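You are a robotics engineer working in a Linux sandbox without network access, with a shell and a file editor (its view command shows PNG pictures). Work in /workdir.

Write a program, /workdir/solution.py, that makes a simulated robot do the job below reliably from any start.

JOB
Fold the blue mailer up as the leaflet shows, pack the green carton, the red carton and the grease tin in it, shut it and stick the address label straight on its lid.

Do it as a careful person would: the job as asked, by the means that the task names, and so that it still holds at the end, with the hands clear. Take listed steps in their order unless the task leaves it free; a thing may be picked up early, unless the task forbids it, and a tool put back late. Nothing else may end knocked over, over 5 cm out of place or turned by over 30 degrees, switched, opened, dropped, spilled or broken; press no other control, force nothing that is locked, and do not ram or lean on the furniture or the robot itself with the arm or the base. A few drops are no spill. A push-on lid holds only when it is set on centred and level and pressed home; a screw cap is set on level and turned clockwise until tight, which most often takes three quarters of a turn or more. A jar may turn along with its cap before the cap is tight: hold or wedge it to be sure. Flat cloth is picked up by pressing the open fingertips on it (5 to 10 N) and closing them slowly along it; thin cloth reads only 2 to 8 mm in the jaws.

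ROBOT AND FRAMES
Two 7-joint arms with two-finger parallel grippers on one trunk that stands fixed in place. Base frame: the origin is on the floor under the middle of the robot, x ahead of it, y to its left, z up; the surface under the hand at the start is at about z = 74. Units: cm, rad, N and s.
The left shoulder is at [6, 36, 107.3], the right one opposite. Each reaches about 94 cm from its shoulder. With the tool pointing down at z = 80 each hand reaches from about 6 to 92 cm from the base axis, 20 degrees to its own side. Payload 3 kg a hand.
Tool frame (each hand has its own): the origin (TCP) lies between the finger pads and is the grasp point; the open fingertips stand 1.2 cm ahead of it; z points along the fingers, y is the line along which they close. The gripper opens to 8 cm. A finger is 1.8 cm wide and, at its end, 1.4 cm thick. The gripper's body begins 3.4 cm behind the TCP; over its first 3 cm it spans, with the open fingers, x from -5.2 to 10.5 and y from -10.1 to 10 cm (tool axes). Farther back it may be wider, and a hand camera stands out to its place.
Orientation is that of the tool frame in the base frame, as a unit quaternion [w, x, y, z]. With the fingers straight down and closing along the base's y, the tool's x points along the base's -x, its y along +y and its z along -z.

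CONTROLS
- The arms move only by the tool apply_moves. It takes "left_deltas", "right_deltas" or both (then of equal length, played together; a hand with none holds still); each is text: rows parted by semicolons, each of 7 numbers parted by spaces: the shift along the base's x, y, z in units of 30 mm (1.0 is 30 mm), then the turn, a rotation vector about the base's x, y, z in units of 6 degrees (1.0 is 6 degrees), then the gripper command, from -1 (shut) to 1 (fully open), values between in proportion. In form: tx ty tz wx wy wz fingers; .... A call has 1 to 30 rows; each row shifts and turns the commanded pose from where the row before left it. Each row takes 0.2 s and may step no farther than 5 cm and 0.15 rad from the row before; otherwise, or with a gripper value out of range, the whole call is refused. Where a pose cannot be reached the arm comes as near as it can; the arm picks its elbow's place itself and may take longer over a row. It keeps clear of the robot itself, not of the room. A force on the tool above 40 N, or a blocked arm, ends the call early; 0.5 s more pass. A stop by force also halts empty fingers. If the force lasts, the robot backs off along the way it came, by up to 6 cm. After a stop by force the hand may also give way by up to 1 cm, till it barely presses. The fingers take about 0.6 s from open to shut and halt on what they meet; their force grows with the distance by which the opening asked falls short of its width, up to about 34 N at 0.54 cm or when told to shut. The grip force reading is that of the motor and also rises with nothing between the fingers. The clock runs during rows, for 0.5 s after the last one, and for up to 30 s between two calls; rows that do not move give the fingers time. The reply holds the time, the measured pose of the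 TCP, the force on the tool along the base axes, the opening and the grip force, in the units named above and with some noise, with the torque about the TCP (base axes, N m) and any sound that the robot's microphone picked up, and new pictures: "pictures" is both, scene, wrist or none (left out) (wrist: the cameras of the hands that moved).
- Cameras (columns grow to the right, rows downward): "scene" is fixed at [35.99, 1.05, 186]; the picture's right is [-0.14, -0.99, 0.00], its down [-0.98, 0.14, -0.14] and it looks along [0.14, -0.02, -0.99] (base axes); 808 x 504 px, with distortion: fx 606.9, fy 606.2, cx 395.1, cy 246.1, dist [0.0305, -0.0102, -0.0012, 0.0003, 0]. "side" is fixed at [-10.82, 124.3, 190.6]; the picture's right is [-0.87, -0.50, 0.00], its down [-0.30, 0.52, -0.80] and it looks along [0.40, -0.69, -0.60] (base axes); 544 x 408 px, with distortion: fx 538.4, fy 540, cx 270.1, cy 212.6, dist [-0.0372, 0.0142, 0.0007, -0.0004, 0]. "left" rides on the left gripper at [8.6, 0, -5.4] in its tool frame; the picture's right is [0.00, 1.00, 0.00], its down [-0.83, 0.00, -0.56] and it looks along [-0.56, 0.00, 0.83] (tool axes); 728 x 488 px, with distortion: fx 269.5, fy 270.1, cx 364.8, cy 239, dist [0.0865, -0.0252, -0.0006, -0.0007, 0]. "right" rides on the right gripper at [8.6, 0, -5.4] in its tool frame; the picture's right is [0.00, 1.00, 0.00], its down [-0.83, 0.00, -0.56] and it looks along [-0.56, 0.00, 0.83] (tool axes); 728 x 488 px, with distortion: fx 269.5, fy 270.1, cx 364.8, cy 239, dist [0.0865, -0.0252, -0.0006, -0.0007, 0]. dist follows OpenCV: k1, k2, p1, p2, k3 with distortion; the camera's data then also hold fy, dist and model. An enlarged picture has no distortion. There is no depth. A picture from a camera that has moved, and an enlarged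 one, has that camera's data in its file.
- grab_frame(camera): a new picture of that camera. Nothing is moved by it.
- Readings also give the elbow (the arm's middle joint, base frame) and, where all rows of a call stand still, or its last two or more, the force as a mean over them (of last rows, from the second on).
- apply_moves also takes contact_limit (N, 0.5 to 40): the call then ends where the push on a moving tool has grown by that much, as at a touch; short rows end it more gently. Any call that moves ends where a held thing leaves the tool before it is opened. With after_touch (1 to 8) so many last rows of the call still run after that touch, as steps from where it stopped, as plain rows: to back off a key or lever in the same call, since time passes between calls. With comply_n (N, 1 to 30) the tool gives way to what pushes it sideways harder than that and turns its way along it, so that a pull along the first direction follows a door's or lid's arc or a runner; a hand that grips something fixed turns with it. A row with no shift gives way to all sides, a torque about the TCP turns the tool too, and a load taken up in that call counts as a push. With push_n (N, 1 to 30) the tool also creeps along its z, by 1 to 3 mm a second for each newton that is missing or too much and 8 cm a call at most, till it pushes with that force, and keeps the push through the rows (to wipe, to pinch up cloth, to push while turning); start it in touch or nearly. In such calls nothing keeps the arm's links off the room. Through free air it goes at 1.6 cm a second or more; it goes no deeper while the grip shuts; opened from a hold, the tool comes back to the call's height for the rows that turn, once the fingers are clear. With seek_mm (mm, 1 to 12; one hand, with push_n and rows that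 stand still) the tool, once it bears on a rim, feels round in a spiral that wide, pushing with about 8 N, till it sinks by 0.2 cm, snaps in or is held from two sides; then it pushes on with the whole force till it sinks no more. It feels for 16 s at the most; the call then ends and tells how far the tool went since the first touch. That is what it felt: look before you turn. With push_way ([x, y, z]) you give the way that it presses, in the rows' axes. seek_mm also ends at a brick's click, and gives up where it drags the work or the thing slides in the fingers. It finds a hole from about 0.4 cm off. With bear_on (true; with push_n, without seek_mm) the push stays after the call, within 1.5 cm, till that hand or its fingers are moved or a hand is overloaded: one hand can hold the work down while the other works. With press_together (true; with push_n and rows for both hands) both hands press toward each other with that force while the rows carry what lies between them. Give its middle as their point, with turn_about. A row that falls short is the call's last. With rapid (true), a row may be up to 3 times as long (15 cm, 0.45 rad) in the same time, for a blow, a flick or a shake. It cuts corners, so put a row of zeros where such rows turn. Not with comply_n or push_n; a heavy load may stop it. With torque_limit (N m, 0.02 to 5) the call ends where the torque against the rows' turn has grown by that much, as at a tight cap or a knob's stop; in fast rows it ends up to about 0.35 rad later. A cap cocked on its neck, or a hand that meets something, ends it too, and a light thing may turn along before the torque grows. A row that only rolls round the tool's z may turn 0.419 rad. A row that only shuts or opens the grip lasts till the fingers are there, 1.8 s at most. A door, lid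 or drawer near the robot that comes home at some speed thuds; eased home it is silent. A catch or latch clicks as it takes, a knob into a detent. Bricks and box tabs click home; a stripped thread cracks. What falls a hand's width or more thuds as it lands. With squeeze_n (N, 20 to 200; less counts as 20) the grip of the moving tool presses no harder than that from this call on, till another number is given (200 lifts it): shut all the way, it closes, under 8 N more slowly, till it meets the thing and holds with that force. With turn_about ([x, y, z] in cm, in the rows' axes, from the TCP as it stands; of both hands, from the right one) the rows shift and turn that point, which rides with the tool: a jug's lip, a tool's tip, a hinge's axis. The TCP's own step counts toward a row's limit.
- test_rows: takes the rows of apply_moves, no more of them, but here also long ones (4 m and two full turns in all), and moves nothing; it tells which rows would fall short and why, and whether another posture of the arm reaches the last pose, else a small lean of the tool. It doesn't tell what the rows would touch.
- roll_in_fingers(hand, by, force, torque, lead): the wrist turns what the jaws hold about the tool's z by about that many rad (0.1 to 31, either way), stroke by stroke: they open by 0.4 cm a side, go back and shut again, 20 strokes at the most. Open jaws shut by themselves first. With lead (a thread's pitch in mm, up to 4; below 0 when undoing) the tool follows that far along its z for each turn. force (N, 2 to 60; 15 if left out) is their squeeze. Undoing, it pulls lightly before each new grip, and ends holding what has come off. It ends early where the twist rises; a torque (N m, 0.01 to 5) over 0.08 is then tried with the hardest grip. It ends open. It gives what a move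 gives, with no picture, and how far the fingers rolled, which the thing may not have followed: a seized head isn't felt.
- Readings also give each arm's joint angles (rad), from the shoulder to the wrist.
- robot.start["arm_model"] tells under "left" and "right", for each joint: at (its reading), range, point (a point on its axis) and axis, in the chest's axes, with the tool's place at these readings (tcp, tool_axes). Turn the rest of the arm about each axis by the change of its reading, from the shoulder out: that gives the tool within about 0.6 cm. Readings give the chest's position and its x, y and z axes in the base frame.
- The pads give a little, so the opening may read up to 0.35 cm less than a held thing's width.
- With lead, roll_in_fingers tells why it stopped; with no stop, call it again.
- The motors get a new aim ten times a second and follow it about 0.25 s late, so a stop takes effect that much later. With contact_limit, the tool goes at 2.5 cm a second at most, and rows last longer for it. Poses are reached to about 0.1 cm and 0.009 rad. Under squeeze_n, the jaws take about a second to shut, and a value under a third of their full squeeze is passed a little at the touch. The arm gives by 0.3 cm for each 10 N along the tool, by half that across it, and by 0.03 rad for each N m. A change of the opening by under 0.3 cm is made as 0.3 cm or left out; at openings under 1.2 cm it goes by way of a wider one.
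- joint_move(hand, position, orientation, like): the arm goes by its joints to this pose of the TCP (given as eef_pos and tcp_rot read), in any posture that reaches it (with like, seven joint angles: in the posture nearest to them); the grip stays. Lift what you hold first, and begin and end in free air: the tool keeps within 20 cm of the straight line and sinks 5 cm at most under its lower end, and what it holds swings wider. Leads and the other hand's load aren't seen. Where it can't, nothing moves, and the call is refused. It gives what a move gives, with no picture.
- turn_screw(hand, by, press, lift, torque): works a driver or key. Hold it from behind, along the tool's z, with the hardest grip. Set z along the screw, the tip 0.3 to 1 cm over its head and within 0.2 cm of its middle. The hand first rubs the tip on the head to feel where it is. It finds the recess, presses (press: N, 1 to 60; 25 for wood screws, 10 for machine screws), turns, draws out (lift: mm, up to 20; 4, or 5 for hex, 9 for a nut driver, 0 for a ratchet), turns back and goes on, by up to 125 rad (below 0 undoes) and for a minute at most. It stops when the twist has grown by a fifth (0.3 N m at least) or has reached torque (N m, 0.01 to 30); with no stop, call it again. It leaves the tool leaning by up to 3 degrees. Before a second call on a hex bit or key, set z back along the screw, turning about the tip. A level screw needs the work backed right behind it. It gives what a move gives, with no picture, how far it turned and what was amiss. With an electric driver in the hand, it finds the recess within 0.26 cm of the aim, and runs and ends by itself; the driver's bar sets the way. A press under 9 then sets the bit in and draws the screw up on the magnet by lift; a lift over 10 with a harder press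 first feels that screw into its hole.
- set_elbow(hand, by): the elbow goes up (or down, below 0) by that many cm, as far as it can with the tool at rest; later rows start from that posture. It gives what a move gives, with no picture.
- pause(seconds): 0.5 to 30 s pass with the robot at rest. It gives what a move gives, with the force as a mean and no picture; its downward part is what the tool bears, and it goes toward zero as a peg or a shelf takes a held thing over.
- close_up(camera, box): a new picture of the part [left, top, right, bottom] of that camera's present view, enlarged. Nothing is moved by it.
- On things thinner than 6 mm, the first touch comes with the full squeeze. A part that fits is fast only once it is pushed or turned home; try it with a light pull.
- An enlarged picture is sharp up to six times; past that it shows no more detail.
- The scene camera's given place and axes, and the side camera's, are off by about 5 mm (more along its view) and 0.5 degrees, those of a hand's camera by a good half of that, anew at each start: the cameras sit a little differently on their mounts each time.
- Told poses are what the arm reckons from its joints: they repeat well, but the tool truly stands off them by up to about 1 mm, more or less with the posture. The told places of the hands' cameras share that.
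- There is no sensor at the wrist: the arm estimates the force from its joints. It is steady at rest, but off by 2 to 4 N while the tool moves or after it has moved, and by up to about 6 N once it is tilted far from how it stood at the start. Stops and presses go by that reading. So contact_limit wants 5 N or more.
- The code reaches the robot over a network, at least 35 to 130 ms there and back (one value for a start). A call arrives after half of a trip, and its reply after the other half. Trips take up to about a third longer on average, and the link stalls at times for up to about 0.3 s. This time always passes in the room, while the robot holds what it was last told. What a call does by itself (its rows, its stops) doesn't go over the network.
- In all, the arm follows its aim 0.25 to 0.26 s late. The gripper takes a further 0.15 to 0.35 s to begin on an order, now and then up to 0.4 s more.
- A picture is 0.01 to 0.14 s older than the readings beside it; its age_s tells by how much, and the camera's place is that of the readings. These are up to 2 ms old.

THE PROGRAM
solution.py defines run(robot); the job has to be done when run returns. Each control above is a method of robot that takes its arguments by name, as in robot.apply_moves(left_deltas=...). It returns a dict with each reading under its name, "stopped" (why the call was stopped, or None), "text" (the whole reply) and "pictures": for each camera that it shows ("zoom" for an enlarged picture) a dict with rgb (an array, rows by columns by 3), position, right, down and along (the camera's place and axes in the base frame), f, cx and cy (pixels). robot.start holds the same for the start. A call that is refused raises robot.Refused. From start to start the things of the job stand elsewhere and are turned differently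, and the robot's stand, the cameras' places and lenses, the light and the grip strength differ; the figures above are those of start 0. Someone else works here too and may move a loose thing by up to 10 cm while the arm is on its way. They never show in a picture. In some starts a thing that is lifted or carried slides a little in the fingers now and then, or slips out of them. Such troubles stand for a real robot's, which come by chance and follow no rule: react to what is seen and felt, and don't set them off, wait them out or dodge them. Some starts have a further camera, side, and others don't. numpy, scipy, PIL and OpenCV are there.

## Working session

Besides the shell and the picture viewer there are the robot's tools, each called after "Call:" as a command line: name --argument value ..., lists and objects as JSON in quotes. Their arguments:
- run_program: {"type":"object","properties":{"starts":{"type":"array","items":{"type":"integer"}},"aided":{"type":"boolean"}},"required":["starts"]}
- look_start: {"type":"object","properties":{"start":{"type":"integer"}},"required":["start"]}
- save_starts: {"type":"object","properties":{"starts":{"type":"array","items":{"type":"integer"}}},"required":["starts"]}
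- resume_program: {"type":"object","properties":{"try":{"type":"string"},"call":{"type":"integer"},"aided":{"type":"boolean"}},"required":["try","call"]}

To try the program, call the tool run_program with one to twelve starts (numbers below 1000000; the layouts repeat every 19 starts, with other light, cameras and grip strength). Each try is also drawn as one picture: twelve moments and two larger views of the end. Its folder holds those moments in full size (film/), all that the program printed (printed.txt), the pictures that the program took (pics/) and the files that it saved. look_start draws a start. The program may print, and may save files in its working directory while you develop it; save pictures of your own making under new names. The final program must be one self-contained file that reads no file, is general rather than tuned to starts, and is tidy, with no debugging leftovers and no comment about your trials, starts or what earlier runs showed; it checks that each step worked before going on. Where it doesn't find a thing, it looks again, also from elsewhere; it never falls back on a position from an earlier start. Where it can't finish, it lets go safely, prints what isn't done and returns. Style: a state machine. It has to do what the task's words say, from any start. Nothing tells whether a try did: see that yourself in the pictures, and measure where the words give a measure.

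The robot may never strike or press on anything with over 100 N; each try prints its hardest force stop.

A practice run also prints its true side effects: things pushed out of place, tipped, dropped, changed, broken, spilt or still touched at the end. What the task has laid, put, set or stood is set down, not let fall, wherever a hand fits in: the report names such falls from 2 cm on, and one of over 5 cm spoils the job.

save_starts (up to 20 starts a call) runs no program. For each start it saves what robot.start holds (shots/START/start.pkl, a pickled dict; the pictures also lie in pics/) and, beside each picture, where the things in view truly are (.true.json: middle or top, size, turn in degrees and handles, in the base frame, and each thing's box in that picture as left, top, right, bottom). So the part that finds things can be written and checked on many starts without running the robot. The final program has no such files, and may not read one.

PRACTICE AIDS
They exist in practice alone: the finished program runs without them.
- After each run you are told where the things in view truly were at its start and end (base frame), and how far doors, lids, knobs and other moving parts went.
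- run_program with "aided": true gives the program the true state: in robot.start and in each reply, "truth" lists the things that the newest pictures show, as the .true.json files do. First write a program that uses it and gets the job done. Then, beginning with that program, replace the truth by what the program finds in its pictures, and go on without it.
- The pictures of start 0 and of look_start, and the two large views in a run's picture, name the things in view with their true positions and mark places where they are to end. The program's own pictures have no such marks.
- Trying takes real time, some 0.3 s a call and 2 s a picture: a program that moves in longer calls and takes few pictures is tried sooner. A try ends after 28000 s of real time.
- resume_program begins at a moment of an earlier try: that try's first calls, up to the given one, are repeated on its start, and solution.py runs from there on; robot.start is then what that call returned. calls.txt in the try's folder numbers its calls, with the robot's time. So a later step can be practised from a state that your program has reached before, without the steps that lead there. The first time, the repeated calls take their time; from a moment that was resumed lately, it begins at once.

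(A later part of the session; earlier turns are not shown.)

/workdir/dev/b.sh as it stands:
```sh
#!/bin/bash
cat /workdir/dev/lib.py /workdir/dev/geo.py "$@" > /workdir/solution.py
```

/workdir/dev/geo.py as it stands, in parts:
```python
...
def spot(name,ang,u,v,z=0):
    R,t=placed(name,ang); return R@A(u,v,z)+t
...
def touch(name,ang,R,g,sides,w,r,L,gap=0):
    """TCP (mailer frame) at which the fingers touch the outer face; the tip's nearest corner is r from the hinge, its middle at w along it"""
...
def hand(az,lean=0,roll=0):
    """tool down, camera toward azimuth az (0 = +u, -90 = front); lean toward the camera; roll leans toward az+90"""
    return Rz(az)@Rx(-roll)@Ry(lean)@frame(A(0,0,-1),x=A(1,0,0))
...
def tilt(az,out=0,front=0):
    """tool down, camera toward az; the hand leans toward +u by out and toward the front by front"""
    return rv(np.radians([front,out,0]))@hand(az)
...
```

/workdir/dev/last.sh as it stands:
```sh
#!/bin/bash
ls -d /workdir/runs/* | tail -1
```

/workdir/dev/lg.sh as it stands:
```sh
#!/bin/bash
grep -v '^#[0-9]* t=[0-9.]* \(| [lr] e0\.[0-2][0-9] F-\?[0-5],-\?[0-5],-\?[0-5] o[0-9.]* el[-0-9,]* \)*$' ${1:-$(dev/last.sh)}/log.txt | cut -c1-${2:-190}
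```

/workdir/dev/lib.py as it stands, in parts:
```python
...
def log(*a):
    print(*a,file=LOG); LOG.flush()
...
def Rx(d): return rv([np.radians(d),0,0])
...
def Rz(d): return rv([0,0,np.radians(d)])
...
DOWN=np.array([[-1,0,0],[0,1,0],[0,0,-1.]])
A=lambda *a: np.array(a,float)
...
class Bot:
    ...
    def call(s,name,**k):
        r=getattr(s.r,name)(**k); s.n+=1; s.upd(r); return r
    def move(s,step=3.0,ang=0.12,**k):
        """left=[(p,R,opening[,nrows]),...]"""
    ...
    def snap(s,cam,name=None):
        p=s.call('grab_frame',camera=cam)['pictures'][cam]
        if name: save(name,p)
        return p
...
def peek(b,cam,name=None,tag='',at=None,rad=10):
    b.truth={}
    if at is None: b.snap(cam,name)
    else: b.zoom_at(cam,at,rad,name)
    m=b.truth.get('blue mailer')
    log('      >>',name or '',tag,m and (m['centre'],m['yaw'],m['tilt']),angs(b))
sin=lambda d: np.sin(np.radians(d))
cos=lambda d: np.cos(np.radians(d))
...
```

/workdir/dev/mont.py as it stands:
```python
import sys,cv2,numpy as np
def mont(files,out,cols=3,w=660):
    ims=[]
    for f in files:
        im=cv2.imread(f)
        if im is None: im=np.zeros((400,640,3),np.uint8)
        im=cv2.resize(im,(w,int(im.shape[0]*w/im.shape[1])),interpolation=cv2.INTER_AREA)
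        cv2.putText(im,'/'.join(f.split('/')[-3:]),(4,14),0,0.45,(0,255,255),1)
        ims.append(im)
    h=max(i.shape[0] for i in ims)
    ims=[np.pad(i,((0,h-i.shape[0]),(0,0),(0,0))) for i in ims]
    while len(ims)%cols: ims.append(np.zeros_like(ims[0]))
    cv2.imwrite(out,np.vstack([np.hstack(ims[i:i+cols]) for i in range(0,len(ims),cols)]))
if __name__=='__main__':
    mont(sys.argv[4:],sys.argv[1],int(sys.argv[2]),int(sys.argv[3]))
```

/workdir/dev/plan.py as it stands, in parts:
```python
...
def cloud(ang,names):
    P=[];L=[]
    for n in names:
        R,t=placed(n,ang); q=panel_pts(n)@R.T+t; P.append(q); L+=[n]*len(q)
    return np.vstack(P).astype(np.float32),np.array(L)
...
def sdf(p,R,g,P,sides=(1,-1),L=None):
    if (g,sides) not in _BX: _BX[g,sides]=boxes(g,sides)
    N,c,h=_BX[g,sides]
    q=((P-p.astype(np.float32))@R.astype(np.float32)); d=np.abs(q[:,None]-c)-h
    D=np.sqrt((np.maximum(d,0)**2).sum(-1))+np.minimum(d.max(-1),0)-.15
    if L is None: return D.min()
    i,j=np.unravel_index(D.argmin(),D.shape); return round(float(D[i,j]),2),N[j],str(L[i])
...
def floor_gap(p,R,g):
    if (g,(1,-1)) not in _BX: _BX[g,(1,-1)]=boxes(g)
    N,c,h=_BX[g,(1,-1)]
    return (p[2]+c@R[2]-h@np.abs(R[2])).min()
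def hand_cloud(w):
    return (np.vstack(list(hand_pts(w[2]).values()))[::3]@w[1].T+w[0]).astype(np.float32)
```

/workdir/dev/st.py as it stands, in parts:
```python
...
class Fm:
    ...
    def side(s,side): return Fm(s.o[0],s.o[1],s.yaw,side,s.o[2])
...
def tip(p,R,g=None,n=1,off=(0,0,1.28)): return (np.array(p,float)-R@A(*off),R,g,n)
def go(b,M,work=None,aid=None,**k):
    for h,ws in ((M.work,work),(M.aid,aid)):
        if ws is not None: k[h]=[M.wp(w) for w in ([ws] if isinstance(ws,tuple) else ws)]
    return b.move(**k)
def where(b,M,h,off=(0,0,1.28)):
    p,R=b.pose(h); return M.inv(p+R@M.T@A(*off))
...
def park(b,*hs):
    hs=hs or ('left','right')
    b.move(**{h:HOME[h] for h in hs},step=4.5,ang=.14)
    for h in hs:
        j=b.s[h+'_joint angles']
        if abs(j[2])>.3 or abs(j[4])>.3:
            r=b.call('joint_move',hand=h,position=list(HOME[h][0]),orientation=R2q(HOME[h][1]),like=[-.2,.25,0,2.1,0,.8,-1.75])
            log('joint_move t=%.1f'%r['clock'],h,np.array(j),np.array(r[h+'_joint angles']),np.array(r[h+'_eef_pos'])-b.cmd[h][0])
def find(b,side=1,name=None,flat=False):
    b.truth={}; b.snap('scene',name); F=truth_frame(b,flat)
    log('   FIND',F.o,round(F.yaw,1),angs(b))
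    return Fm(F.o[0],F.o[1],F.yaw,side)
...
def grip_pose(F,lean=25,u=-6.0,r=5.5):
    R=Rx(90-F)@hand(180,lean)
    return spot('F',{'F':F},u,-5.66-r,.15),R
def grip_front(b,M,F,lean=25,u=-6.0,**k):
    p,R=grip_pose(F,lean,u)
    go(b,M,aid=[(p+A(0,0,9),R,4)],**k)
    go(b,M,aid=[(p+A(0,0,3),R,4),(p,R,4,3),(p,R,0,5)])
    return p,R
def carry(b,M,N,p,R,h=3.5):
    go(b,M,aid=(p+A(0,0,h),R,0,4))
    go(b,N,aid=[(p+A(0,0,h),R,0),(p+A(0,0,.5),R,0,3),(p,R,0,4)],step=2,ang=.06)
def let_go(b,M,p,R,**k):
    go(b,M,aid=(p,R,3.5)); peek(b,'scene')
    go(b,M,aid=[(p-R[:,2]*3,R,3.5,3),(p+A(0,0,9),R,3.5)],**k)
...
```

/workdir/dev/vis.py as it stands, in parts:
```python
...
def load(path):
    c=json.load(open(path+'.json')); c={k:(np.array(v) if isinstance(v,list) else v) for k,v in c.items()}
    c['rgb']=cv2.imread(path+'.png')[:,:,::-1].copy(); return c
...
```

```bash
cd /workdir; python3 - <<'E'
import json,glob
for f in sorted(glob.glob('shots/0/pics/*scene*true*')+glob.glob('shots/0/*scene*true*')):
    d=json.load(open(f)); d=d if isinstance(d,list) else d.get('things',d)
    for t in d:
        if 'wall' in t['name'] or 'ear' in t['name'] or 'wing' in t['name']: continue
        print(t)
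E
tail -3 runs/065_start0/calls.txt; ls shots/0 shots/0/pics
```

```text
{'name': 'blue mailer', 'centre': [46.0, 2.7, 74.1], 'size': [19.6, 11.3, 0.3], 'yaw': -73.0, 'tilt': 0, 'foot_top_z': [74.0, 74.3], 'box': [312, 239, 434, 339]}
{'name': 'green carton', 'centre': [63.1, 35.1, 75.6], 'size': [8.0, 5.0, 1.6], 'yaw': -100.0, 'tilt': 0, 'foot_top_z': [74.8, 76.4], 'box': [162, 205, 211, 235]}
{'name': 'blue mailer inside', 'top': [46.3, 2.9, 74.3], 'size': [15.2, 8.6], 'yaw': -73.0}
{'name': 'red carton', 'centre': [55.4, 36.4, 75.6], 'size': [8.0, 5.0, 1.6], 'yaw': -100.0, 'tilt': 0, 'foot_top_z': [74.8, 76.4], 'box': [158, 247, 208, 276]}
{'name': 'grease tin', 'centre': [47.9, 37.7, 75.6], 'size': [5.0, 5.0, 1.6], 'yaw': -100.0, 'tilt': 0, 'foot_top_z': [74.8, 76.4]}
{'name': 'address label', 'centre': [48.1, -36.6, 81.5], 'size': [6.0, 8.0, 0.0], 'yaw': -85.0, 'tilt': 0, 'foot_top_z': [81.4, 81.6], 'box': [570, 217, 616, 269]}
{'name': 'order board', 'centre': [55.2, 36.4, 74.4], 'size': [12.0, 25.0, 0.8], 'yaw': -100.0, 'tilt': 0, 'foot_top_z': [74.0, 74.8], 'box': [146, 197, 224, 333]}
171 367.9 s apply_moves
172 371.2 s joint_move
173 371.3 s grab_frame
shots/0:
pics
start.pkl

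shots/0/pics:
000_left.json
000_left.png
000_left.true.json
000_right.json
000_right.png
000_right.true.json
000_scene.json
000_scene.png
000_scene.true.json
000_side.json
000_side.png
000_side.true.json
```

View /workdir/runs/065_start0/f2.png

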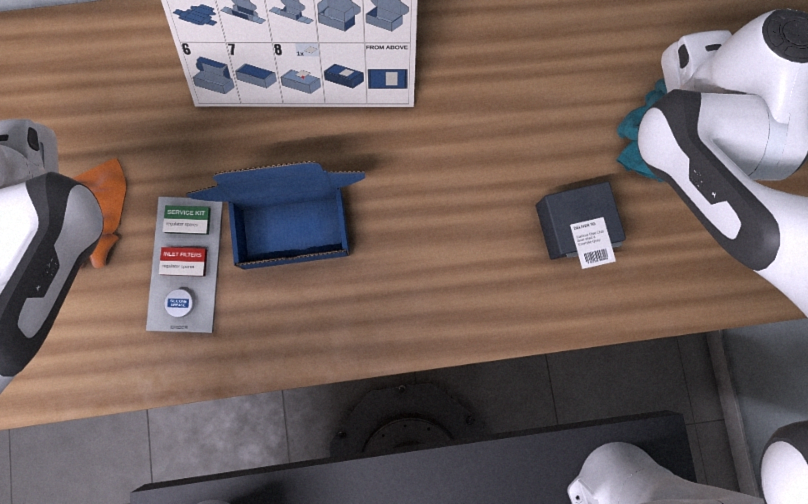

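```bash
cd /workdir; cat >> dev/st.py <<'E'
def pack(b,M,name,u,v,z,off,depth):
    h='left'; b.truth={}; b.snap('scene'); t=b.truth[name]; c=np.array(t['centre']); top=c[2]+.8
    yaw=t['yaw'] if off else 0
    yaw=(yaw+110)%180-110
    R=Rz(yaw)@DOWN; P=A(c[0],c[1],top-depth+1.28)+R[:,0]*off
    up=lambda d: P+A(0,0,d)
    b.move(left=[(up(16),R,6.2)],step=4.5,ang=.14)
    b.move(left=[(up(3),R,6.2),(P,R,6.2,4),(P,R,4.3,5)]); log('grip',b.s['left_opening'],b.s['left_grip_force'])
    W=hand(-90); f=lambda zz,n=1,g=4.3: tip((u,v-off,zz),W,g,n)
    M=M.side(-1); u=-u
    b.move(left=[(up(2),R,4.3,3),(up(10),R,4.3)])
    go(b,M,[tip((u,-4,12),W,4.3),f(10),f(z+1),f(z,4)]); peek(b,'left',name[:3]+'1')
    go(b,M,[f(z,4,5.6)]); peek(b,'left',name[:3]+'2'); log(b.truth.get(name))
    go(b,M,[f(z+3,3,5.6),f(9,1,5.6),tip((u,-4,14),W,5.6)])
E
cat > dev/e28.py <<'E'
def main(b):
    N=find(b,1); b.joints=True
    p,R=grip_front(b,N,89,15,-5.5)
    M=Fm(57,0,-90,1); carry(b,N,M,p,R,1.5); let_go(b,M,p,R); park(b); M=find(b,1)
    pack(b,M,'green carton',2.9,.65,2.55,.95,.85); park(b,'left'); M=find(b,1)
    pack(b,M,'red carton',-2.9,.65,2.55,.95,.85); park(b,'left'); M=find(b,1)
    pack(b,M,'grease tin',0,-.3,2.6,0,.95); park(b,'left'); M=find(b,1,'f3')
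E
dev/b.sh dev/st.py dev/e28.py
```

```text
(no output)
```

Call:
resume_program --try "065_start0" --call 173 --aided true

```text
start 0: the program ran to its end; ended at 455 s after 44 calls; force stops 0; side effects: none; picture: runs/066_start0/film.png
truly, at the start (base frame, cm): blue mailer middle [46.0, 2.7, 74.1], turned -73.0 degrees; green carton middle [63.1, 35.1, 75.6], turned -100.0 degrees; blue mailer inside top [46.3, 2.9, 74.3], turned -73.0 degrees; red carton middle [55.4, 36.4, 75.6], turned -100.0 degrees; grease tin middle [47.9, 37.7, 75.6], turned -100.0 degrees; address label middle [48.1, -36.6, 81.5], turned -85.0 degrees; order board middle [55.2, 36.4, 74.4], turned -100.0 degrees; blue mailer left inner wall middle [39.8, 22.6, 74.1], turned to 0.0 degrees (shut 90.0, open 0.0); blue mailer left wall top middle [40.9, 19.0, 74.1], turned to 0.0 degrees (shut 90.0, open 0.0); blue mailer left back ear middle [50.9, 16.9, 74.1], turned to 0.0 degrees (shut 90.0, open 0.0); blue mailer left outer wall middle [42.0, 15.4, 74.1], turned to -0.0 degrees (shut 90.0, open 0.0); blue mailer left lid wing middle [59.8, 18.9, 74.1], turned to 0.0 degrees (shut 90.0, open 0.0); blue mailer right back ear middle [58.1, -6.1, 74.1], turned to 0.0 degrees (shut 90.0, open 0.0); blue mailer right wall top middle [51.0, -13.6, 74.1], turned to 0.0 degrees (shut 90.0, open 0.0); blue mailer right outer wall middle [49.9, -10.0, 74.1], turned to -0.0 degrees (shut 90.0, open 0.0); blue mailer right inner wall middle [52.2, -17.1, 74.1], turned to 0.0 degrees (shut 90.0, open 0.0)
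truly, at the end (base frame, cm): blue mailer middle [57.1, -0.4, 74.1], turned -92.0 degrees; green carton middle [57.7, -2.8, 75.1], turned 1.0 degrees; blue mailer inside top [57.5, -0.4, 74.3], turned -92.0 degrees; red carton middle [58.0, 2.5, 75.1], turned -2.0 degrees; grease tin middle [56.8, -0.4, 76.7], turned -101.0 degrees; address label middle [48.1, -36.6, 81.5], turned -85.0 degrees; label feeder middle [52.4, -36.2, 77.7], turned -85.0 degrees; orange towel middle [64.8, 56.0, 75.9], its own corners [[61.8, 51.2, 74.3], [56.2, 59.6, 74.3], [59.7, 60.9, 78.0], [77.1, 47.5, 74.3]], 36% lying open; teal swim shirt middle [68.7, -57.9, 77.2], its own corners (two of the hem, then the upper outer ends) [[76.6, -57.5, 74.1], [69.4, -58.3, 74.1], [63.8, -48.1, 74.1], [74.2, -65.6, 74.1]], the middle of its top edge [60.3, -55.7, 74.5], 21% lying open; order board middle [55.2, 36.4, 74.4], turned -100.0 degrees; blue mailer right lid wing middle [62.4, -11.9, 86.5], turned to 1.3 degrees (shut 90.0, open 0.0); blue mailer left lid wing middle [63.3, 10.6, 86.5], turned to -0.0 degrees (shut 90.0, open 0.0); blue mailer right wall top middle [56.8, -9.9, 81.0], turned to 92.9 degrees (shut 90.0, open 0.0); blue mailer left wall top middle [57.5, 9.1, 81.0], turned to 92.8 degrees (shut 90.0, open 0.0); blue mailer right outer wall middle [56.8, -10.3, 77.6], turned to 89.6 degrees (shut 90.0, open 0.0); blue mailer right inner wall middle [56.8, -9.6, 77.6], turned to 86.5 degrees (shut 90.0, open 0.0)
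truly, parts that move: blue mailer left inner wall turns from 90 (shut) to 0 (open) degrees: 0 at the start, 0 to 86.6 on the way, 86.6 at the end; blue mailer left wall top turns from 90 (shut) to 0 (open) degrees: 0 at the start, 0 to 93 on the way, 92.8 at the end; blue mailer left back ear turns from 90 (shut) to 0 (open) degrees: 0 at the start, 0 to 89.5 on the way, 89.5 at the end; blue mailer left outer wall turns from 90 (shut) to 0 (open) degrees: -0 at the start, -0 to 89.6 on the way, 89.6 at the end; blue mailer left lid wing turns from 90 (shut) to 0 (open) degrees: 0 at the start, 0 to 0.1 on the way, -0 at the end; blue mailer right back ear turns from 90 (shut) to 0 (open) degrees: 0 at the start, -1.1 to 145.5 on the way, 89.5 at the end; blue mailer right wall top turns from 90 (shut) to 0 (open) degrees: 0 at the start, 0 to 98.2 on the way, 92.9 at the end; blue mailer right outer wall turns from 90 (shut) to 0 (open) degrees: -0 at the start, -0 to 90.4 on the way, 89.6 at the end
```

```bash
cd /workdir; dev/lg.sh; R=$(dev/last.sh); python3 dev/mont.py v/m1.png 3 600 $R/gre1.png $R/gre2.png $R/red1.png $R/red2.png $R/f3.png
```

```text
   FIND [58.4  15.98 74.  ] -90.0 Lo=89.6 Li=86.5 Lt=92.9 tuck=1 LB=89.5
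#2 t=373.9 | l e0.07 F1,1,-1 o3.98 el18,34 j-0.1,0.1,0.4,2.5,0.4,0.5,-1.7 
#3 t=377.4 | l e0.01 F-1,-1,-1 o0.29 el25,34 j-0.1,0.4,0.4,2.4,0.4,0.3,-1.8 
#4 t=378.8 | l e0.02 F-1,0,-3 o0.29 el24,34 j-0.1,0.4,0.4,2.5,0.4,0.3,-1.7 
#5 t=382.6 | l e0.02 F-1,1,0 o0.29 el26,27 j0.3,0.5,0.3,2.3,0.3,0.2,-1.3 
#6 t=383.8 | l e0.03 F-1,1,-1 o3.47 el26,27 j0.3,0.5,0.3,2.3,0.3,0.2,-1.3 
      >>   ([57.0, 0.0, 74.1], -90.0, 0) B=89.3 F=89.3 Lo=89.6 Li=86.6 Ri=86.5 Lt=92.8 lid=0.6 LB=89.5 RF=89.5
#8 t=385.7 | l e0.06 F-2,1,-1 o3.47 el20,29 j0.2,0.3,0.3,2.3,0.3,0.4,-1.3 
#9 t=389.0 | l e0.09 F-2,1,-1 o3.47 el19,38 j-0.2,0.2,-0.0,2.1,-0.0,0.9,-1.7 | r e0.03 F0,-1,0 o4.52 el19,-38 j-0.1,0.2,-0.0,2.1,0.0,0.9,-1.8 
   FIND [56.97  0.03 74.  ] -89.7 Lo=89.6 Ro=89.6 Lt=92.8 Rt=92.9 Rw=1.3
#12 t=391.2 | l e0.08 F1,-1,-2 o6.17 el22,36 j-0.1,0.3,0.1,2.1,-0.0,0.8,-1.7 
#13 t=395.3 | l e0.08 F0,1,0 o4.82 el30,36 j-0.0,0.6,0.0,2.1,-0.0,0.4,-1.7 
grip 4.82 32.6
#14 t=397.1 | l e0.08 F0,0,-2 o4.82 el25,36 j-0.0,0.4,0.0,2.1,-0.0,0.6,-1.7 
#15 t=402.5 | l e0.07 F0,0,0 o4.82 el26,18 j0.7,0.7,-0.1,1.8,0.1,0.6,0.6 
      >> gre1  ([57.1, -0.4, 74.1], -92.0, 0) B=89.3 F=89.3 Lo=89.6 Ro=89.6 Li=86.6 Ri=86.5 Rt=92.9 lid=0.5 RB=89.5 RF=89.5
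#17 t=404.2 | l e0.06 F0,0,1 o5.62 el26,18 j0.7,0.7,-0.1,1.8,0.1,0.6,0.6 
      >> gre2  ([57.1, -0.4, 74.1], -92.0, 0) B=89.3 F=89.3 Lo=89.6 Ro=89.6 Li=86.6 Ri=86.5 Rt=92.9 lid=0.5 RB=89.5 RF=89.5
{'name': 'green carton', 'centre': [57.8, -2.8, 75.1], 'size': [8.0, 5.0, 1.6], 'yaw': 1.0, 'tilt': 0, 'foot_top_z': [74.3, 75.9]}
#19 t=406.6 | l e0.10 F1,1,-1 o5.62 el21,22 j0.8,0.4,-0.1,2.0,0.1,0.7,0.7 
#20 t=410.4 | l e0.10 F-2,0,-2 o5.62 el19,37 j0.0,0.2,-0.2,2.1,0.0,0.9,-1.8 
   FIND [57.11 -0.44 74.  ] -91.8 Ro=89.6 Lt=92.8 Rt=92.9 RB=89.5 Rw=1.3
#23 t=412.5 | l e0.05 F-1,0,-1 o6.23 el16,36 j0.1,0.1,-0.1,2.4,0.0,0.7,-1.8 
#24 t=416.6 | l e0.12 F0,1,1 o4.82 el27,34 j0.1,0.5,-0.1,2.4,0.2,0.3,-1.9 
grip 4.82 32.3
#25 t=418.4 | l e0.09 F-1,0,-3 o4.82 el20,35 j0.1,0.2,-0.2,2.4,0.1,0.5,-1.8 
#26 t=423.9 | l e0.04 F0,0,0 o4.82 el25,19 j0.7,0.7,-0.2,2.0,0.2,0.5,0.4 
      >> red1  ([57.1, -0.4, 74.1], -92.0, 0) B=89.3 F=89.3 Lo=89.6 Ro=89.6 Li=86.6 Ri=86.5 Lt=92.8 lid=0.5 LB=89.5 LF=89.5
#28 t=425.8 | l e0.04 F0,0,0 o5.63 el25,19 j0.7,0.7,-0.2,2.0,0.2,0.5,0.4 
      >> red2  ([57.1, -0.4, 74.1], -92.0, 0) B=89.3 F=89.3 Lo=89.6 Ro=89.6 Li=86.6 Ri=86.5 Lt=92.8 lid=0.5 LB=89.5 LF=89.5
{'name': 'red carton', 'centre': [58.0, 2.5, 75.1], 'size': [8.0, 5.0, 1.6], 'yaw': -2.0, 'tilt': 0, 'foot_top_z': [74.3, 75.9]}
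#30 t=428.1 | l e0.14 F0,1,-1 o5.63 el19,23 j0.8,0.3,-0.2,2.1,0.1,0.7,0.5 
#31 t=431.6 | l e0.10 F-1,1,-2 o5.63 el19,36 j0.2,0.2,-0.4,2.1,0.1,0.9,-1.8 
joint_move t=433.8 left [ 0.17  0.18 -0.36  2.1   0.09  0.88 -1.81] [-0.18  0.17  0.01  2.1   0.    0.87 -1.75] [0.01 0.03 0.02]
   FIND [57.11 -0.44 74.  ] -91.8 Ro=89.6 Lt=92.8 Rt=92.9 RB=89.5 Rw=1.3
#35 t=437.1 | l e0.05 F0,2,-2 o6.23 el9,35 j-0.1,-0.1,0.1,2.7,0.0,0.6,-0.0 
#36 t=441.2 | l e0.03 F-1,0,-1 o4.95 el24,37 j-0.1,0.4,0.0,2.6,-0.1,0.2,0.0 
grip 4.95 32.9
#37 t=443.0 | l e0.06 F0,-1,-2 o4.95 el15,36 j-0.1,0.0,0.1,2.7,-0.0,0.4,-0.0 
#38 t=448.0 | l e0.03 F-1,1,-1 o4.95 el29,23 j0.4,0.7,0.2,1.9,-0.2,0.6,0.7 
      >> gre1  ([57.1, -0.4, 74.1], -92.0, 0) B=89.3 F=89.3 Lo=89.6 Ro=89.6 Li=86.6 Ri=86.5 Lt=92.8 Rt=92.9 LB=89.5 RB=89.5
#40 t=449.7 | l e0.04 F-1,1,0 o5.54 el29,23 j0.4,0.7,0.2,1.9,-0.2,0.6,0.7 
      >> gre2  ([57.1, -0.4, 74.1], -92.0, 0) B=89.3 F=89.4 Lo=89.6 Ro=89.6 Li=86.6 Ri=86.5 Lt=92.8 Rt=92.9 LB=89.5 RB=89.5
{'name': 'grease tin', 'centre': [56.8, -0.4, 76.7], 'size': [5.0, 5.0, 1.6], 'yaw': -101.0, 'tilt': 0, 'foot_top_z': [75.9, 77.5]}
#42 t=452.0 | l e0.06 F0,-1,-1 o5.54 el23,26 j0.4,0.4,0.3,2.1,-0.2,0.7,0.7 
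#43 t=454.8 | l e0.06 F-2,0,-2 o5.54 el19,39 j-0.3,0.2,0.1,2.1,-0.0,0.9,-1.7 
   FIND [57.11 -0.44 74.  ] -91.8 Ro=89.6 Lt=92.8 Rt=92.9 RB=89.5 Rw=1.3
```

View /workdir/v/m1.png

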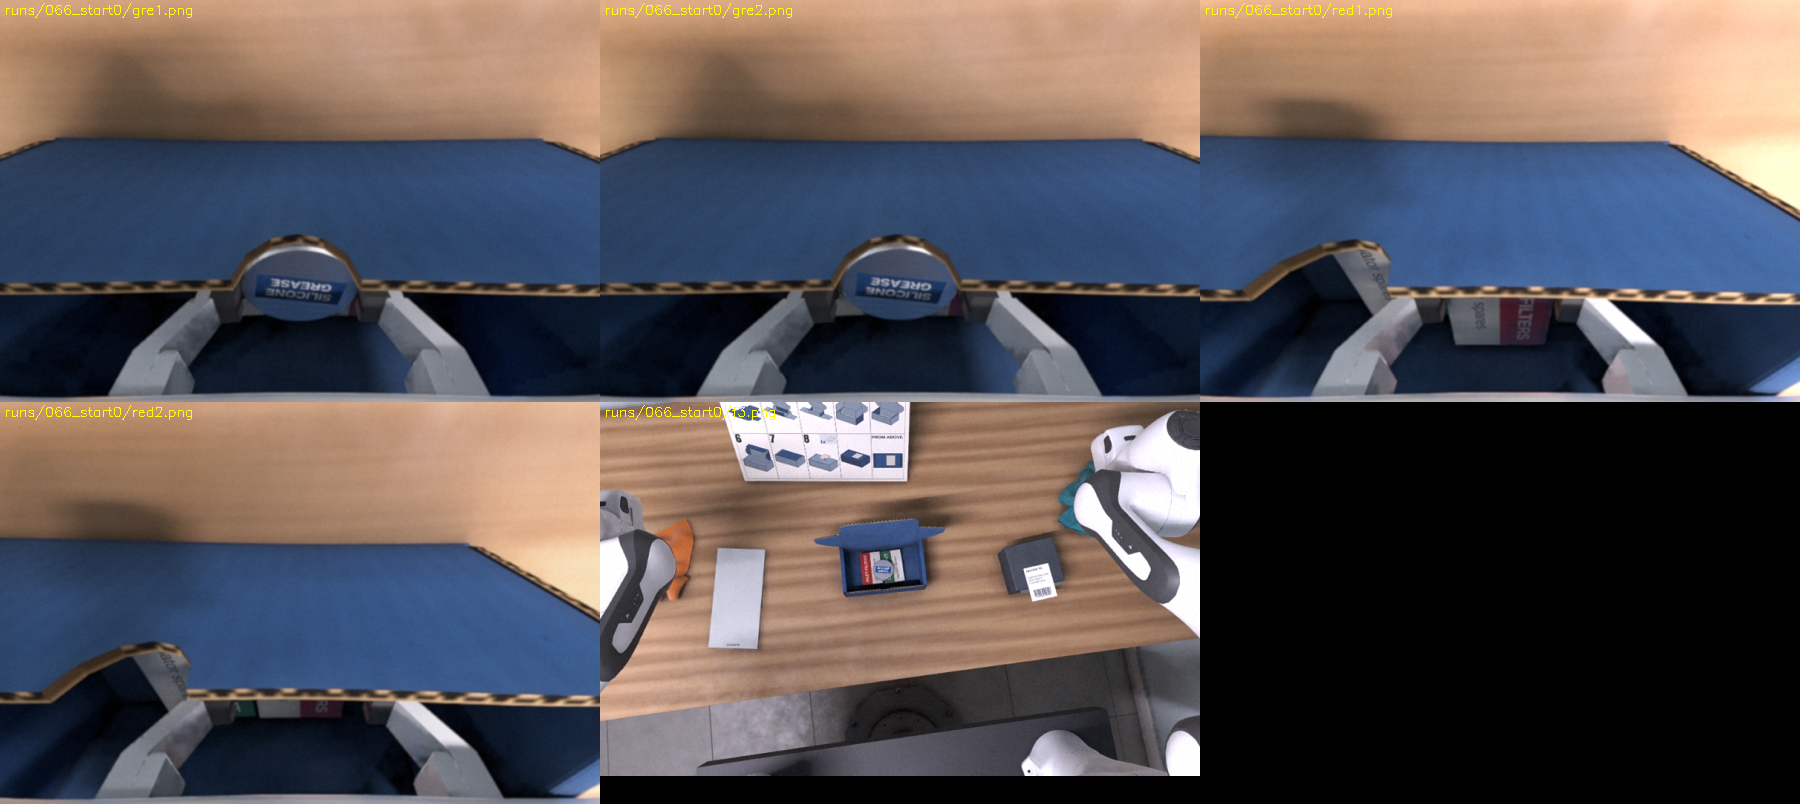

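```bash
cd /workdir; cat > dev/p3.py <<'E'
exec(open('/workdir/dev/plan.py').read())
base={'B':90,'F':89,'Lo':90,'Lt':90,'Li':90,'Ro':90,'Rt':90,'Ri':90,'Lw':95}
anch={}
for u,ln in((-5,0),(-4.5,6)):
    anch['F%g'%u]=grip_pose(89,ln,u)+(0,)
for ln in (25,40):
    R=hand(-90,ln); anch['S%d'%ln]=(A(-9.5,-3.2,6.3),R,1)
P,L=cloud(base,['lid','Lw','tuck','Rw']); PF,LF=cloud(base,['F'])
for k,w in anch.items(): print(k,sdf(w[0],w[1],w[2],P,L=L),sdf(w[0],w[1],w[2],PF,L=LF),floor_gap(*w))
H={k:hand_cloud(w) for k,w in anch.items()}
def path(e): return [np.interp(e,(0,30,60,90,120,160),x) for x in((-45,-65,-90,-100,-105,-108),(8,6,3,0,0,0),(0,3,5,8,12,18),(18.8,)*6,(4.4,)*6)]
P,L=cloud(base,['lid','tuck','Ro','F'])
for e in (0,10,20,30,45,60,75,90,105,120,140,150,160,165):
    az,out,fr,w,r=path(e)
    R=tilt(az,out,fr); p=touch('Rw',{'B':90,'Rw':e},R,8,(1,),w,r,6.02)
    E,LE=cloud({'B':90,'Rw':e},['Rw'])
    print(e,sdf(p,R,8,P,L=L),sdf(p,R,8,E,(-1,),L=LE),[round(float(sdf(p,R,8,h)),1) for h in H.values()],p)
E
time python3 dev/p3.py
```

```text
F-5 (0.83, 'body', 'Lw') (-0.15, 'fla-1', 'F') 4.344051282201803
F-4.5 (0.31, 'body', 'Lw') (-0.15, 'fla-1', 'F') 4.260136275204524
S25 (-0.07, 'block', 'Lw') (0.87, 'flb-1', 'F') 4.772248141783075
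S40 (1.61, 'block', 'Lw') (0.35, 'flb-1', 'F') 3.9841125670822284
0 (0.62, 'body', 'lid') (1.23, 'body', 'Rw') [12.2, 12.8, 13.8, 15.0] [17.48 11.3  14.09]
10 (0.69, 'body', 'lid') (1.23, 'body', 'Rw') [12.2, 12.8, 13.3, 14.5] [18.15  9.94 14.14]
20 (0.87, 'body', 'lid') (1.26, 'body', 'Rw') [12.1, 12.7, 12.6, 13.8] [18.61  8.5  14.18]
30 (1.1, 'body', 'lid') (1.31, 'body', 'Rw') [11.9, 12.4, 11.8, 13.0] [18.84  7.02 14.22]
45 (1.24, 'body', 'lid') (1.3, 'body', 'Rw') [10.8, 11.0, 10.4, 11.7] [18.8   4.58 14.27]
60 (1.41, 'body', 'tuck') (1.31, 'body', 'Rw') [9.5, 9.7, 9.1, 10.5] [18.19  2.23 14.32]
75 (2.11, 'body', 'tuck') (1.52, 'body', 'Rw') [8.1, 8.3, 7.6, 9.2] [17.11  0.76 14.39]
90 (2.49, 'body', 'tuck') (1.72, 'body', 'Rw') [5.9, 6.5, 6.0, 7.7] [15.34 -0.39 14.44]
105 (2.73, 'body', 'tuck') (1.96, 'body', 'Rw') [4.5, 5.5, 5.0, 7.0] [14.01 -0.91 14.37]
120 (2.77, 'body', 'tuck') (2.23, 'body', 'Rw') [2.9, 4.2, 4.3, 6.5] [12.41 -1.21 14.29]
140 (2.02, 'body', 'tuck') (2.4, 'body', 'Rw') [1.4, 2.5, 4.4, 4.8] [10.13 -0.44 14.18]
150 (1.25, 'body', 'tuck') (2.36, 'body', 'Rw') [1.2, 2.2, 3.5, 3.5] [ 9.2   0.32 14.12]
160 (0.62, 'body', 'tuck') (2.35, 'body', 'Rw') [1.3, 1.9, 2.8, 2.6] [ 8.59  1.01 14.06]
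165 (0.26, 'body', 'tuck') (2.26, 'body', 'Rw') [1.1, 1.5, 2.5, 2.4] [ 8.36  1.44 14.06]
real	0m0.365s
user	0m0.494s
sys	0m0.040s
```

```bash
cd /workdir; cat >> dev/st.py <<'E'
def anchor(b,M,**k):
    R=hand(-90,40); p=A(-9.5,-3.2,6.3)
    go(b,M,aid=[(p+A(-10,-6,14),hand(-100,10),3.4),(p+A(0,-2,6),R,3.4)],step=4,**k)
    go(b,M,aid=[(p+A(0,-.5,2),R,3.4),(p,R,3.4,4),(p,R,0,5)])
    return [(p,R,3.4,4),(p+A(0,-1,4),R,3.4),(p+A(-10,-6,14),hand(-100,10),3.4)]
def wing(b,M,top=160):
    def f(e,n=2,gap=0):
        az,out,fr=[np.interp(e,(0,30,60,90,120,160),x) for x in((-55,-70,-90,-95,-97,-97),(12,9,5,0,0,0),(0,3,6,10,15,22))]
        R=tilt(az,out,fr); return (touch('Rw',{'B':89.5,'Rw':e},R,8,(1,),18.8,4.4,6.02,gap),R,8,n)
    w=f(0,3,1)
    go(b,M,[(w[0]+A(7,0,8),w[1],8),(w[0]+A(4,0,2),w[1],8),w],step=4); peek(b,M.aid)
    go(b,M,[f(e) for e in (0,10,20,30)]); peek(b,M.aid)
    go(b,M,[f(e) for e in (45,60,75,90,105,120,140,150,top)]); peek(b,M.aid,'w'+M.work[0])
    b.call('pause',seconds=8)
    w=f(80)
    go(b,M,[f(135),f(110),w,(w[0]+A(4,-2,8),hand(-90),8)]); peek(b,M.aid)
def tuck(b,M,top=50):
    def f(t,g=0,n=2,d=0):
        R=Rx(t)@hand(0); return (spot('tuck',{'B':89.5,'tuck':t},5,28.6+d,.15),R,g,n)
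    go(b,M,[(A(16,3,30),hand(-30),4),f(0,4,1,5),f(0,4,3),f(0,0,5)]); peek(b,M.aid)
    for ts in ((8,16),(24,32),(40,top)):
        go(b,M,[f(t) for t in ts]); peek(b,M.aid)
    b.call('pause',seconds=3)
    go(b,M,[f(40),f(28),f(25,4,4),f(25,4,2,4)]); peek(b,M.aid,'t1')
def cap(lid,tk,d,n=2,g=None,u=3.5):
    h=spot('lid',{'B':89.5,'lid':lid},u,23.53,.15); a=180.5-lid-tk; c=lid-.5
    vf=h[1]-d*sin(a)/cos(a)-.15/cos(a); vr=h[1]+d*sin(c)/cos(c)+.15/cos(c)
    return tip((u,(vf+vr)/2,h[2]-d),hand(0),vr-vf,n)
def nose(b,M):
    R=hand(0); g=4.4
    f=lambda t,r,n=2,gap=0: (touch('tuck',{'B':89.5,'tuck':t},R,g,(1,),3.5,r,6.35,gap),R,g,n)
    w=f(22,4.8,2,1)
    go(b,M,[(w[0]+A(0,-3,6),R,g),(w[0]+A(0,0,4),R,g),w]); peek(b,M.aid)
    go(b,M,[f(t,r) for t,r in ((30,4.8),(45,4.6),(60,4.3))]); peek(b,M.aid)
    go(b,M,[f(t,r) for t,r in ((75,3.4),(88,3.0))]); peek(b,M.aid,'t2')
    go(b,M,[tip((3.5,3.9,z),R,g,3) for z in (17,16,15)]+[cap(0,138,4.3,3)]); peek(b,M.aid,'t3')
E
cat > dev/e29.py <<'E'
def main(b):
    M=find(b,1); b.joints=True
    up=anchor(b,M); peek(b,M.aid,'a1')
    wing(b,M)
    go(b,M,aid=up); park(b); M=find(b,-1)
    up=anchor(b,M); peek(b,M.aid,'a2')
    wing(b,M)
    tuck(b,M)
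    nose(b,M)
    go(b,M,[cap(l,138-l*.4,4.3,3) for l in (5,10,15,18)]); peek(b,M.aid,'t4')
E
dev/b.sh dev/st.py dev/e29.py; tail -1 runs/066_start0/calls.txt
```

```text
217 454.8 s grab_frame
```

Call:
resume_program --try "066_start0" --call 217 --aided true

```text
start 0: the program ran to its end; ended at 537 s after 37 calls; force stops 0; side effects: order box flap is still touched; order box right side is still touched; order box right inner is still touched; picture: runs/067_start0/film.png
truly, at the start (base frame, cm): blue mailer middle [46.0, 2.7, 74.1], turned -73.0 degrees; green carton middle [63.1, 35.1, 75.6], turned -100.0 degrees; blue mailer inside top [46.3, 2.9, 74.3], turned -73.0 degrees; red carton middle [55.4, 36.4, 75.6], turned -100.0 degrees; grease tin middle [47.9, 37.7, 75.6], turned -100.0 degrees; address label middle [48.1, -36.6, 81.5], turned -85.0 degrees; order board middle [55.2, 36.4, 74.4], turned -100.0 degrees; blue mailer left inner wall middle [39.8, 22.6, 74.1], turned to 0.0 degrees (shut 90.0, open 0.0); blue mailer left wall top middle [40.9, 19.0, 74.1], turned to 0.0 degrees (shut 90.0, open 0.0); blue mailer left back ear middle [50.9, 16.9, 74.1], turned to 0.0 degrees (shut 90.0, open 0.0); blue mailer left outer wall middle [42.0, 15.4, 74.1], turned to -0.0 degrees (shut 90.0, open 0.0); blue mailer left lid wing middle [59.8, 18.9, 74.1], turned to 0.0 degrees (shut 90.0, open 0.0); blue mailer right back ear middle [58.1, -6.1, 74.1], turned to 0.0 degrees (shut 90.0, open 0.0); blue mailer right wall top middle [51.0, -13.6, 74.1], turned to 0.0 degrees (shut 90.0, open 0.0); blue mailer right outer wall middle [49.9, -10.0, 74.1], turned to -0.0 degrees (shut 90.0, open 0.0); blue mailer right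 inner wall middle [52.2, -17.1, 74.1], turned to 0.0 degrees (shut 90.0, open 0.0)
truly, at the end (base frame, cm): blue mailer middle [57.3, -0.4, 74.1], turned -91.0 degrees; green carton middle [57.9, -2.8, 75.1], turned 1.0 degrees; blue mailer inside top [57.7, -0.4, 74.3], turned -91.0 degrees; red carton middle [58.1, 2.5, 75.1], turned -1.0 degrees; grease tin middle [56.9, -0.4, 76.7], turned -101.0 degrees; address label middle [48.1, -36.6, 81.5], turned -85.0 degrees; blue mailer right front ear middle [53.9, -9.8, 77.5], turned to 89.5 degrees (shut 90.0, open 0.0); blue mailer right wall top middle [57.0, -9.9, 81.0], turned to 92.9 degrees (shut 90.0, open 0.0); blue mailer right outer wall middle [57.0, -10.2, 77.6], turned to 89.6 degrees (shut 90.0, open 0.0); blue mailer right inner wall middle [57.0, -9.6, 77.6], turned to 87.5 degrees (shut 90.0, open 0.0); blue mailer tuck flap middle [60.9, -0.5, 94.4], turned to 38.9 degrees (shut 90.0, open 0.0); blue mailer right lid wing middle [60.2, -9.0, 86.5], turned to 93.6 degrees (shut 90.0, open 0.0); blue mailer left lid wing middle [60.6, 8.1, 86.5], turned to 93.7 degrees (shut 90.0, open 0.0); blue mailer front wall middle [51.6, -0.3, 77.6], turned to 89.6 degrees (shut 90.0, open 0.0); blue mailer lid middle [63.0, -0.5, 86.5], turned to 1.9 degrees (shut 90.0, open 0.0); blue mailer back wall middle [63.0, -0.5, 77.6], turned to 88.9 degrees (shut 90.0, open 0.0)
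truly, parts that move: blue mailer left inner wall turns from 90 (shut) to 0 (open) degrees: 0 at the start, 0 to 87.3 on the way, 87.3 at the end; blue mailer left wall top turns from 90 (shut) to 0 (open) degrees: 0 at the start, 0 to 93.3 on the way, 92.1 at the end; blue mailer left back ear turns from 90 (shut) to 0 (open) degrees: 0 at the start, 0 to 89.5 on the way, 89.5 at the end; blue mailer left outer wall turns from 90 (shut) to 0 (open) degrees: -0 at the start, -0 to 89.8 on the way, 89.6 at the end; blue mailer left lid wing turns from 90 (shut) to 0 (open) degrees: 0 at the start, 0 to 159.2 on the way, 93.7 at the end; blue mailer right back ear turns from 90 (shut) to 0 (open) degrees: 0 at the start, 0 to 89.5 on the way, 89.5 at the end; blue mailer right wall top turns from 90 (shut) to 0 (open) degrees: 0 at the start, 0 to 92.9 on the way, 92.9 at the end; blue mailer right outer wall turns from 90 (shut) to 0 (open) degrees: -0 at the start, -0 to 90 on the way, 89.6 at the end
```

```bash
cd /workdir; dev/lg.sh | sed -E 's/ (Lo|Ro|Li|Ri|Lt|Rt|LB|RB|LF|RF)=[0-9.]+//g'
```

```text
   FIND [57.11 -0.44 74.  ] -91.8 Rw=1.3
#2 t=459.7 | l e0.04 F-2,2,-3 o3.35 el27,42 j-0.6,0.6,1.2,2.4,-2.0,0.8,2.1 
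#3 t=463.2 | l e0.04 F0,1,-1 o0.94 el32,44 j-0.6,0.9,1.0,2.3,-2.2,0.9,2.1 
      >> a1  ([57.1, -0.5, 74.2], -92.0, 0) B=89.3 F=89.4 lid=0.5
#5 t=466.7 | r e0.08 F0,0,-1 o7.99 el28,-31 j0.2,0.5,0.1,1.9,0.3,0.7,-0.6 
      >>   ([57.2, -0.5, 74.2], -92.0, 0) B=89.4 F=89.4 lid=0.5 Rw=1.3
#7 t=469.1 | r e0.02 F2,-2,1 o7.97 el24,-30 j0.3,0.4,0.0,2.1,0.3,0.6,-0.3 
      >>   ([57.1, -0.4, 74.2], -92.0, 0) B=91.1 F=89.4 Rw=11
#9 t=473.3 | r e0.08 F-3,0,2 o7.97 el20,-24 j0.8,0.4,-0.4,2.3,-0.3,0.2,1.0 
      >> wr  ([57.3, -0.4, 74.2], -91.0, 0) F=89.4 lid=-1 Rw=158.6
#12 t=484.6 | r e0.04 F-1,0,-1 o7.99 el15,-32 j0.5,0.0,-0.2,2.3,0.0,0.8,0.3 
      >>   ([57.2, -0.4, 74.2], -91.0, 0) B=89.7 F=89.5 lid=-1.5 Rw=93.9
#14 t=488.7 | l e0.07 F0,0,0 o3.44 el19,56 j-1.3,0.8,1.7,2.5,-1.2,1.0,1.0 
#15 t=492.6 | l e0.03 F-1,1,-3 o3.44 el17,63 j-1.5,1.1,1.6,2.0,-1.2,1.4,-1.0 | r e0.05 F0,0,0 o7.99 el19,-36 j0.1,0.2,-0.3,2.1,0.1,0.9,-1.8 
joint_move t=496.1 left [-1.46  1.12  1.61  2.01 -1.15  1.41 -1.04] [-0.14  0.17 -0.04  2.1   0.01  0.87 -1.75] [-0.03  0.01  0.02]
   FIND [57.19 -0.44 74.  ] -91.1 Rw=93.9
#18 t=501.5 | r e0.03 F0,2,1 o3.37 el3,-7 j1.9,0.9,-1.1,2.3,1.9,0.1,-0.7 
#19 t=505.2 | r e0.07 F-1,1,2 o0.94 el4,-4 j1.8,1.1,-1.0,2.2,2.1,0.2,-0.8 
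      >> a2  ([57.2, -0.5, 74.2], -91.0, 0) B=89.7 F=89.5 lid=-1.4 Rw=93.8
#21 t=508.7 | l e0.03 F0,1,-1 o7.99 el29,30 j0.2,0.6,0.0,1.8,0.3,0.7,-0.6 
      >>   ([57.2, -0.4, 74.1], -91.0, 0) B=89.7 F=89.5 lid=-1.4 Rw=93.8
#23 t=511.0 | l e0.01 F3,1,-3 o7.99 el25,30 j0.3,0.4,-0.0,2.1,0.3,0.6,-0.3 
      >>   ([57.1, -0.4, 74.2], -91.0, 0) B=91 F=89.5 lid=4.3 Lw=9 Rw=93.7
#25 t=515.6 | l e0.04 F-2,2,0 o7.99 el21,25 j0.7,0.4,-0.2,2.2,-0.4,0.2,1.0 
      >> wl  ([57.3, -0.5, 74.2], -92.0, 0) F=89.5 lid=-1.6 Lw=159.1 Rw=93.7
#28 t=526.8 | l e0.08 F1,-2,-2 o7.99 el16,32 j0.3,0.1,0.0,2.3,-0.0,0.8,0.3 
      >>   ([57.2, -0.4, 74.1], -91.0, 0) B=89.5 F=89.6 lid=-1.4 Lw=93.8 Rw=93.6
#30 t=532.7 | l e0.05 F0,1,0 o0.27 el24,27 j0.3,0.4,0.2,1.8,-0.1,1.0,-1.0 
      >>   ([57.2, -0.4, 74.1], -91.0, 0) B=89.6 F=89.6 tuck=0.5 Lw=93.7 Rw=93.6
#32 t=534.1 | l e0.07 F-1,1,0 o0.27 el21,28 j0.4,0.3,0.1,2.0,-0.3,0.6,-0.8 
      >>   ([57.2, -0.4, 74.2], -91.0, 0) B=89.4 F=89.6 lid=1 tuck=13.9 Lw=93.7 Rw=93.6
#34 t=535.6 | l e0.14 F-1,1,0 o0.27 el19,27 j0.6,0.2,-0.1,2.2,-0.8,0.3,-0.3 
      >>   ([57.3, -0.4, 74.2], -91.0, 0) B=88.9 F=89.6 lid=2.2 tuck=29.5 Lw=93.7 Rw=93.6
#36 t=536.9 | l e0.80 F-2,-1,0 o0.25 el19,27 j0.7,0.2,-0.2,2.2,-1.3,0.3,0.1  hand out of reach, approached as far as the arm can: row 3 (row 3: the arm would meet the other arm; short by 0.3
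HALT
      >> halt  ([57.3, -0.4, 74.2], -91.0, 0) B=88.9 F=89.6 lid=1.9 tuck=38.9 Lw=93.7 Rw=93.6
```

```bash
cd /workdir; python3 - <<'E'
s=open('dev/st.py').read()
a=s.index("def anchor(");c=s.index("def wing(")
s=s[:a]+'''def anchor(b,M,**k):
    p,R=grip_pose(89.5,0,-5,5.7)
    go(b,M,aid=[(p+A(-12,-7,14),R,3.4),(p+A(0,-5,6),R,3.4),(p+A(0,-.5,3.5),R,3.4)],step=4,**k)
    go(b,M,aid=[(p+A(0,-.5,0),R,3.4,4),(p,R,3.4,2),(p,R,0,5)])
    return [(p,R,3.4,4),(p+A(0,-.8,0),R,3.4),(p+A(0,-.8,3.5),R,3.4),(p+A(0,-7,5),R,3.4),(p+A(-12,-7,14),R,3.4)]
'''+s[c:]
s+='''
def close(b,M):
    go(b,M,[cap(0,138,4.45,2)]); 
    w=cap(0,138,5.3,6); go(b,M,[(w[0],w[1],None,6)],contact_limit=6); z=where(b,M,M.work)[2]; d=spot('lid',{'B':89.5},0,23.53,.15)[2]-z; log('d',d); peek(b,M.work)
    def cp(l,t,dd,n=3):
        w=cap(l,t,4.3,n); return (w[0]-A(0,0,dd-4.3),)+w[1:]
    for ls in ((4,8,12),(16,20,25),(30,35,40)):
        go(b,M,[cp(l,138-l*.33,d-l*.01) for l in ls]); peek(b,M.work,'c%d'%ls[-1])
    go(b,M,[cap(48,120,4.2,3),cap(54,116,4,3)]); peek(b,M.work,'c54')
    go(b,M,[cap(60,112,3.5,3),cap(66,108,2.8,3),cap(71,104,2.3,3)]); peek(b,M.work,'c71')
    R=hand(0); f=lambda z,n=3: tip((3.5,-2.1,z),R,8,n)
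    go(b,M,[f(8.3),f(7.8),f(7.35)]); peek(b,M.work,'c90')
    go(b,M,[f(8.5),f(16)]); peek(b,M.work,'c91')
'''
open('dev/st.py','w').write(s)
E
cat > dev/e29.py <<'E'
def main(b):
    M=find(b,1); b.joints=True
    up=anchor(b,M); peek(b,M.aid,'a1')
    wing(b,M)
    go(b,M,aid=up); park(b); M=find(b,-1)
    up=anchor(b,M); peek(b,M.aid,'a2')
    wing(b,M)
    tuck(b,M)
    go(b,M,aid=up+[(A(-25,-12,18),hand(-120),3.4)])
    nose(b,M)
    close(b,M)
    park(b); find(b,1,'f4')
E
dev/b.sh dev/st.py dev/e29.py
cat > dev/lh.sh <<'E'
#!/bin/bash
/workdir/dev/lg.sh "$@" | sed -E 's/ (Lo|Ro|Li|Ri|Lt|Rt|LB|RB|LF|RF)=[0-9.]+//g'
E
chmod +x dev/lh.sh
```

```text
(no output)
```

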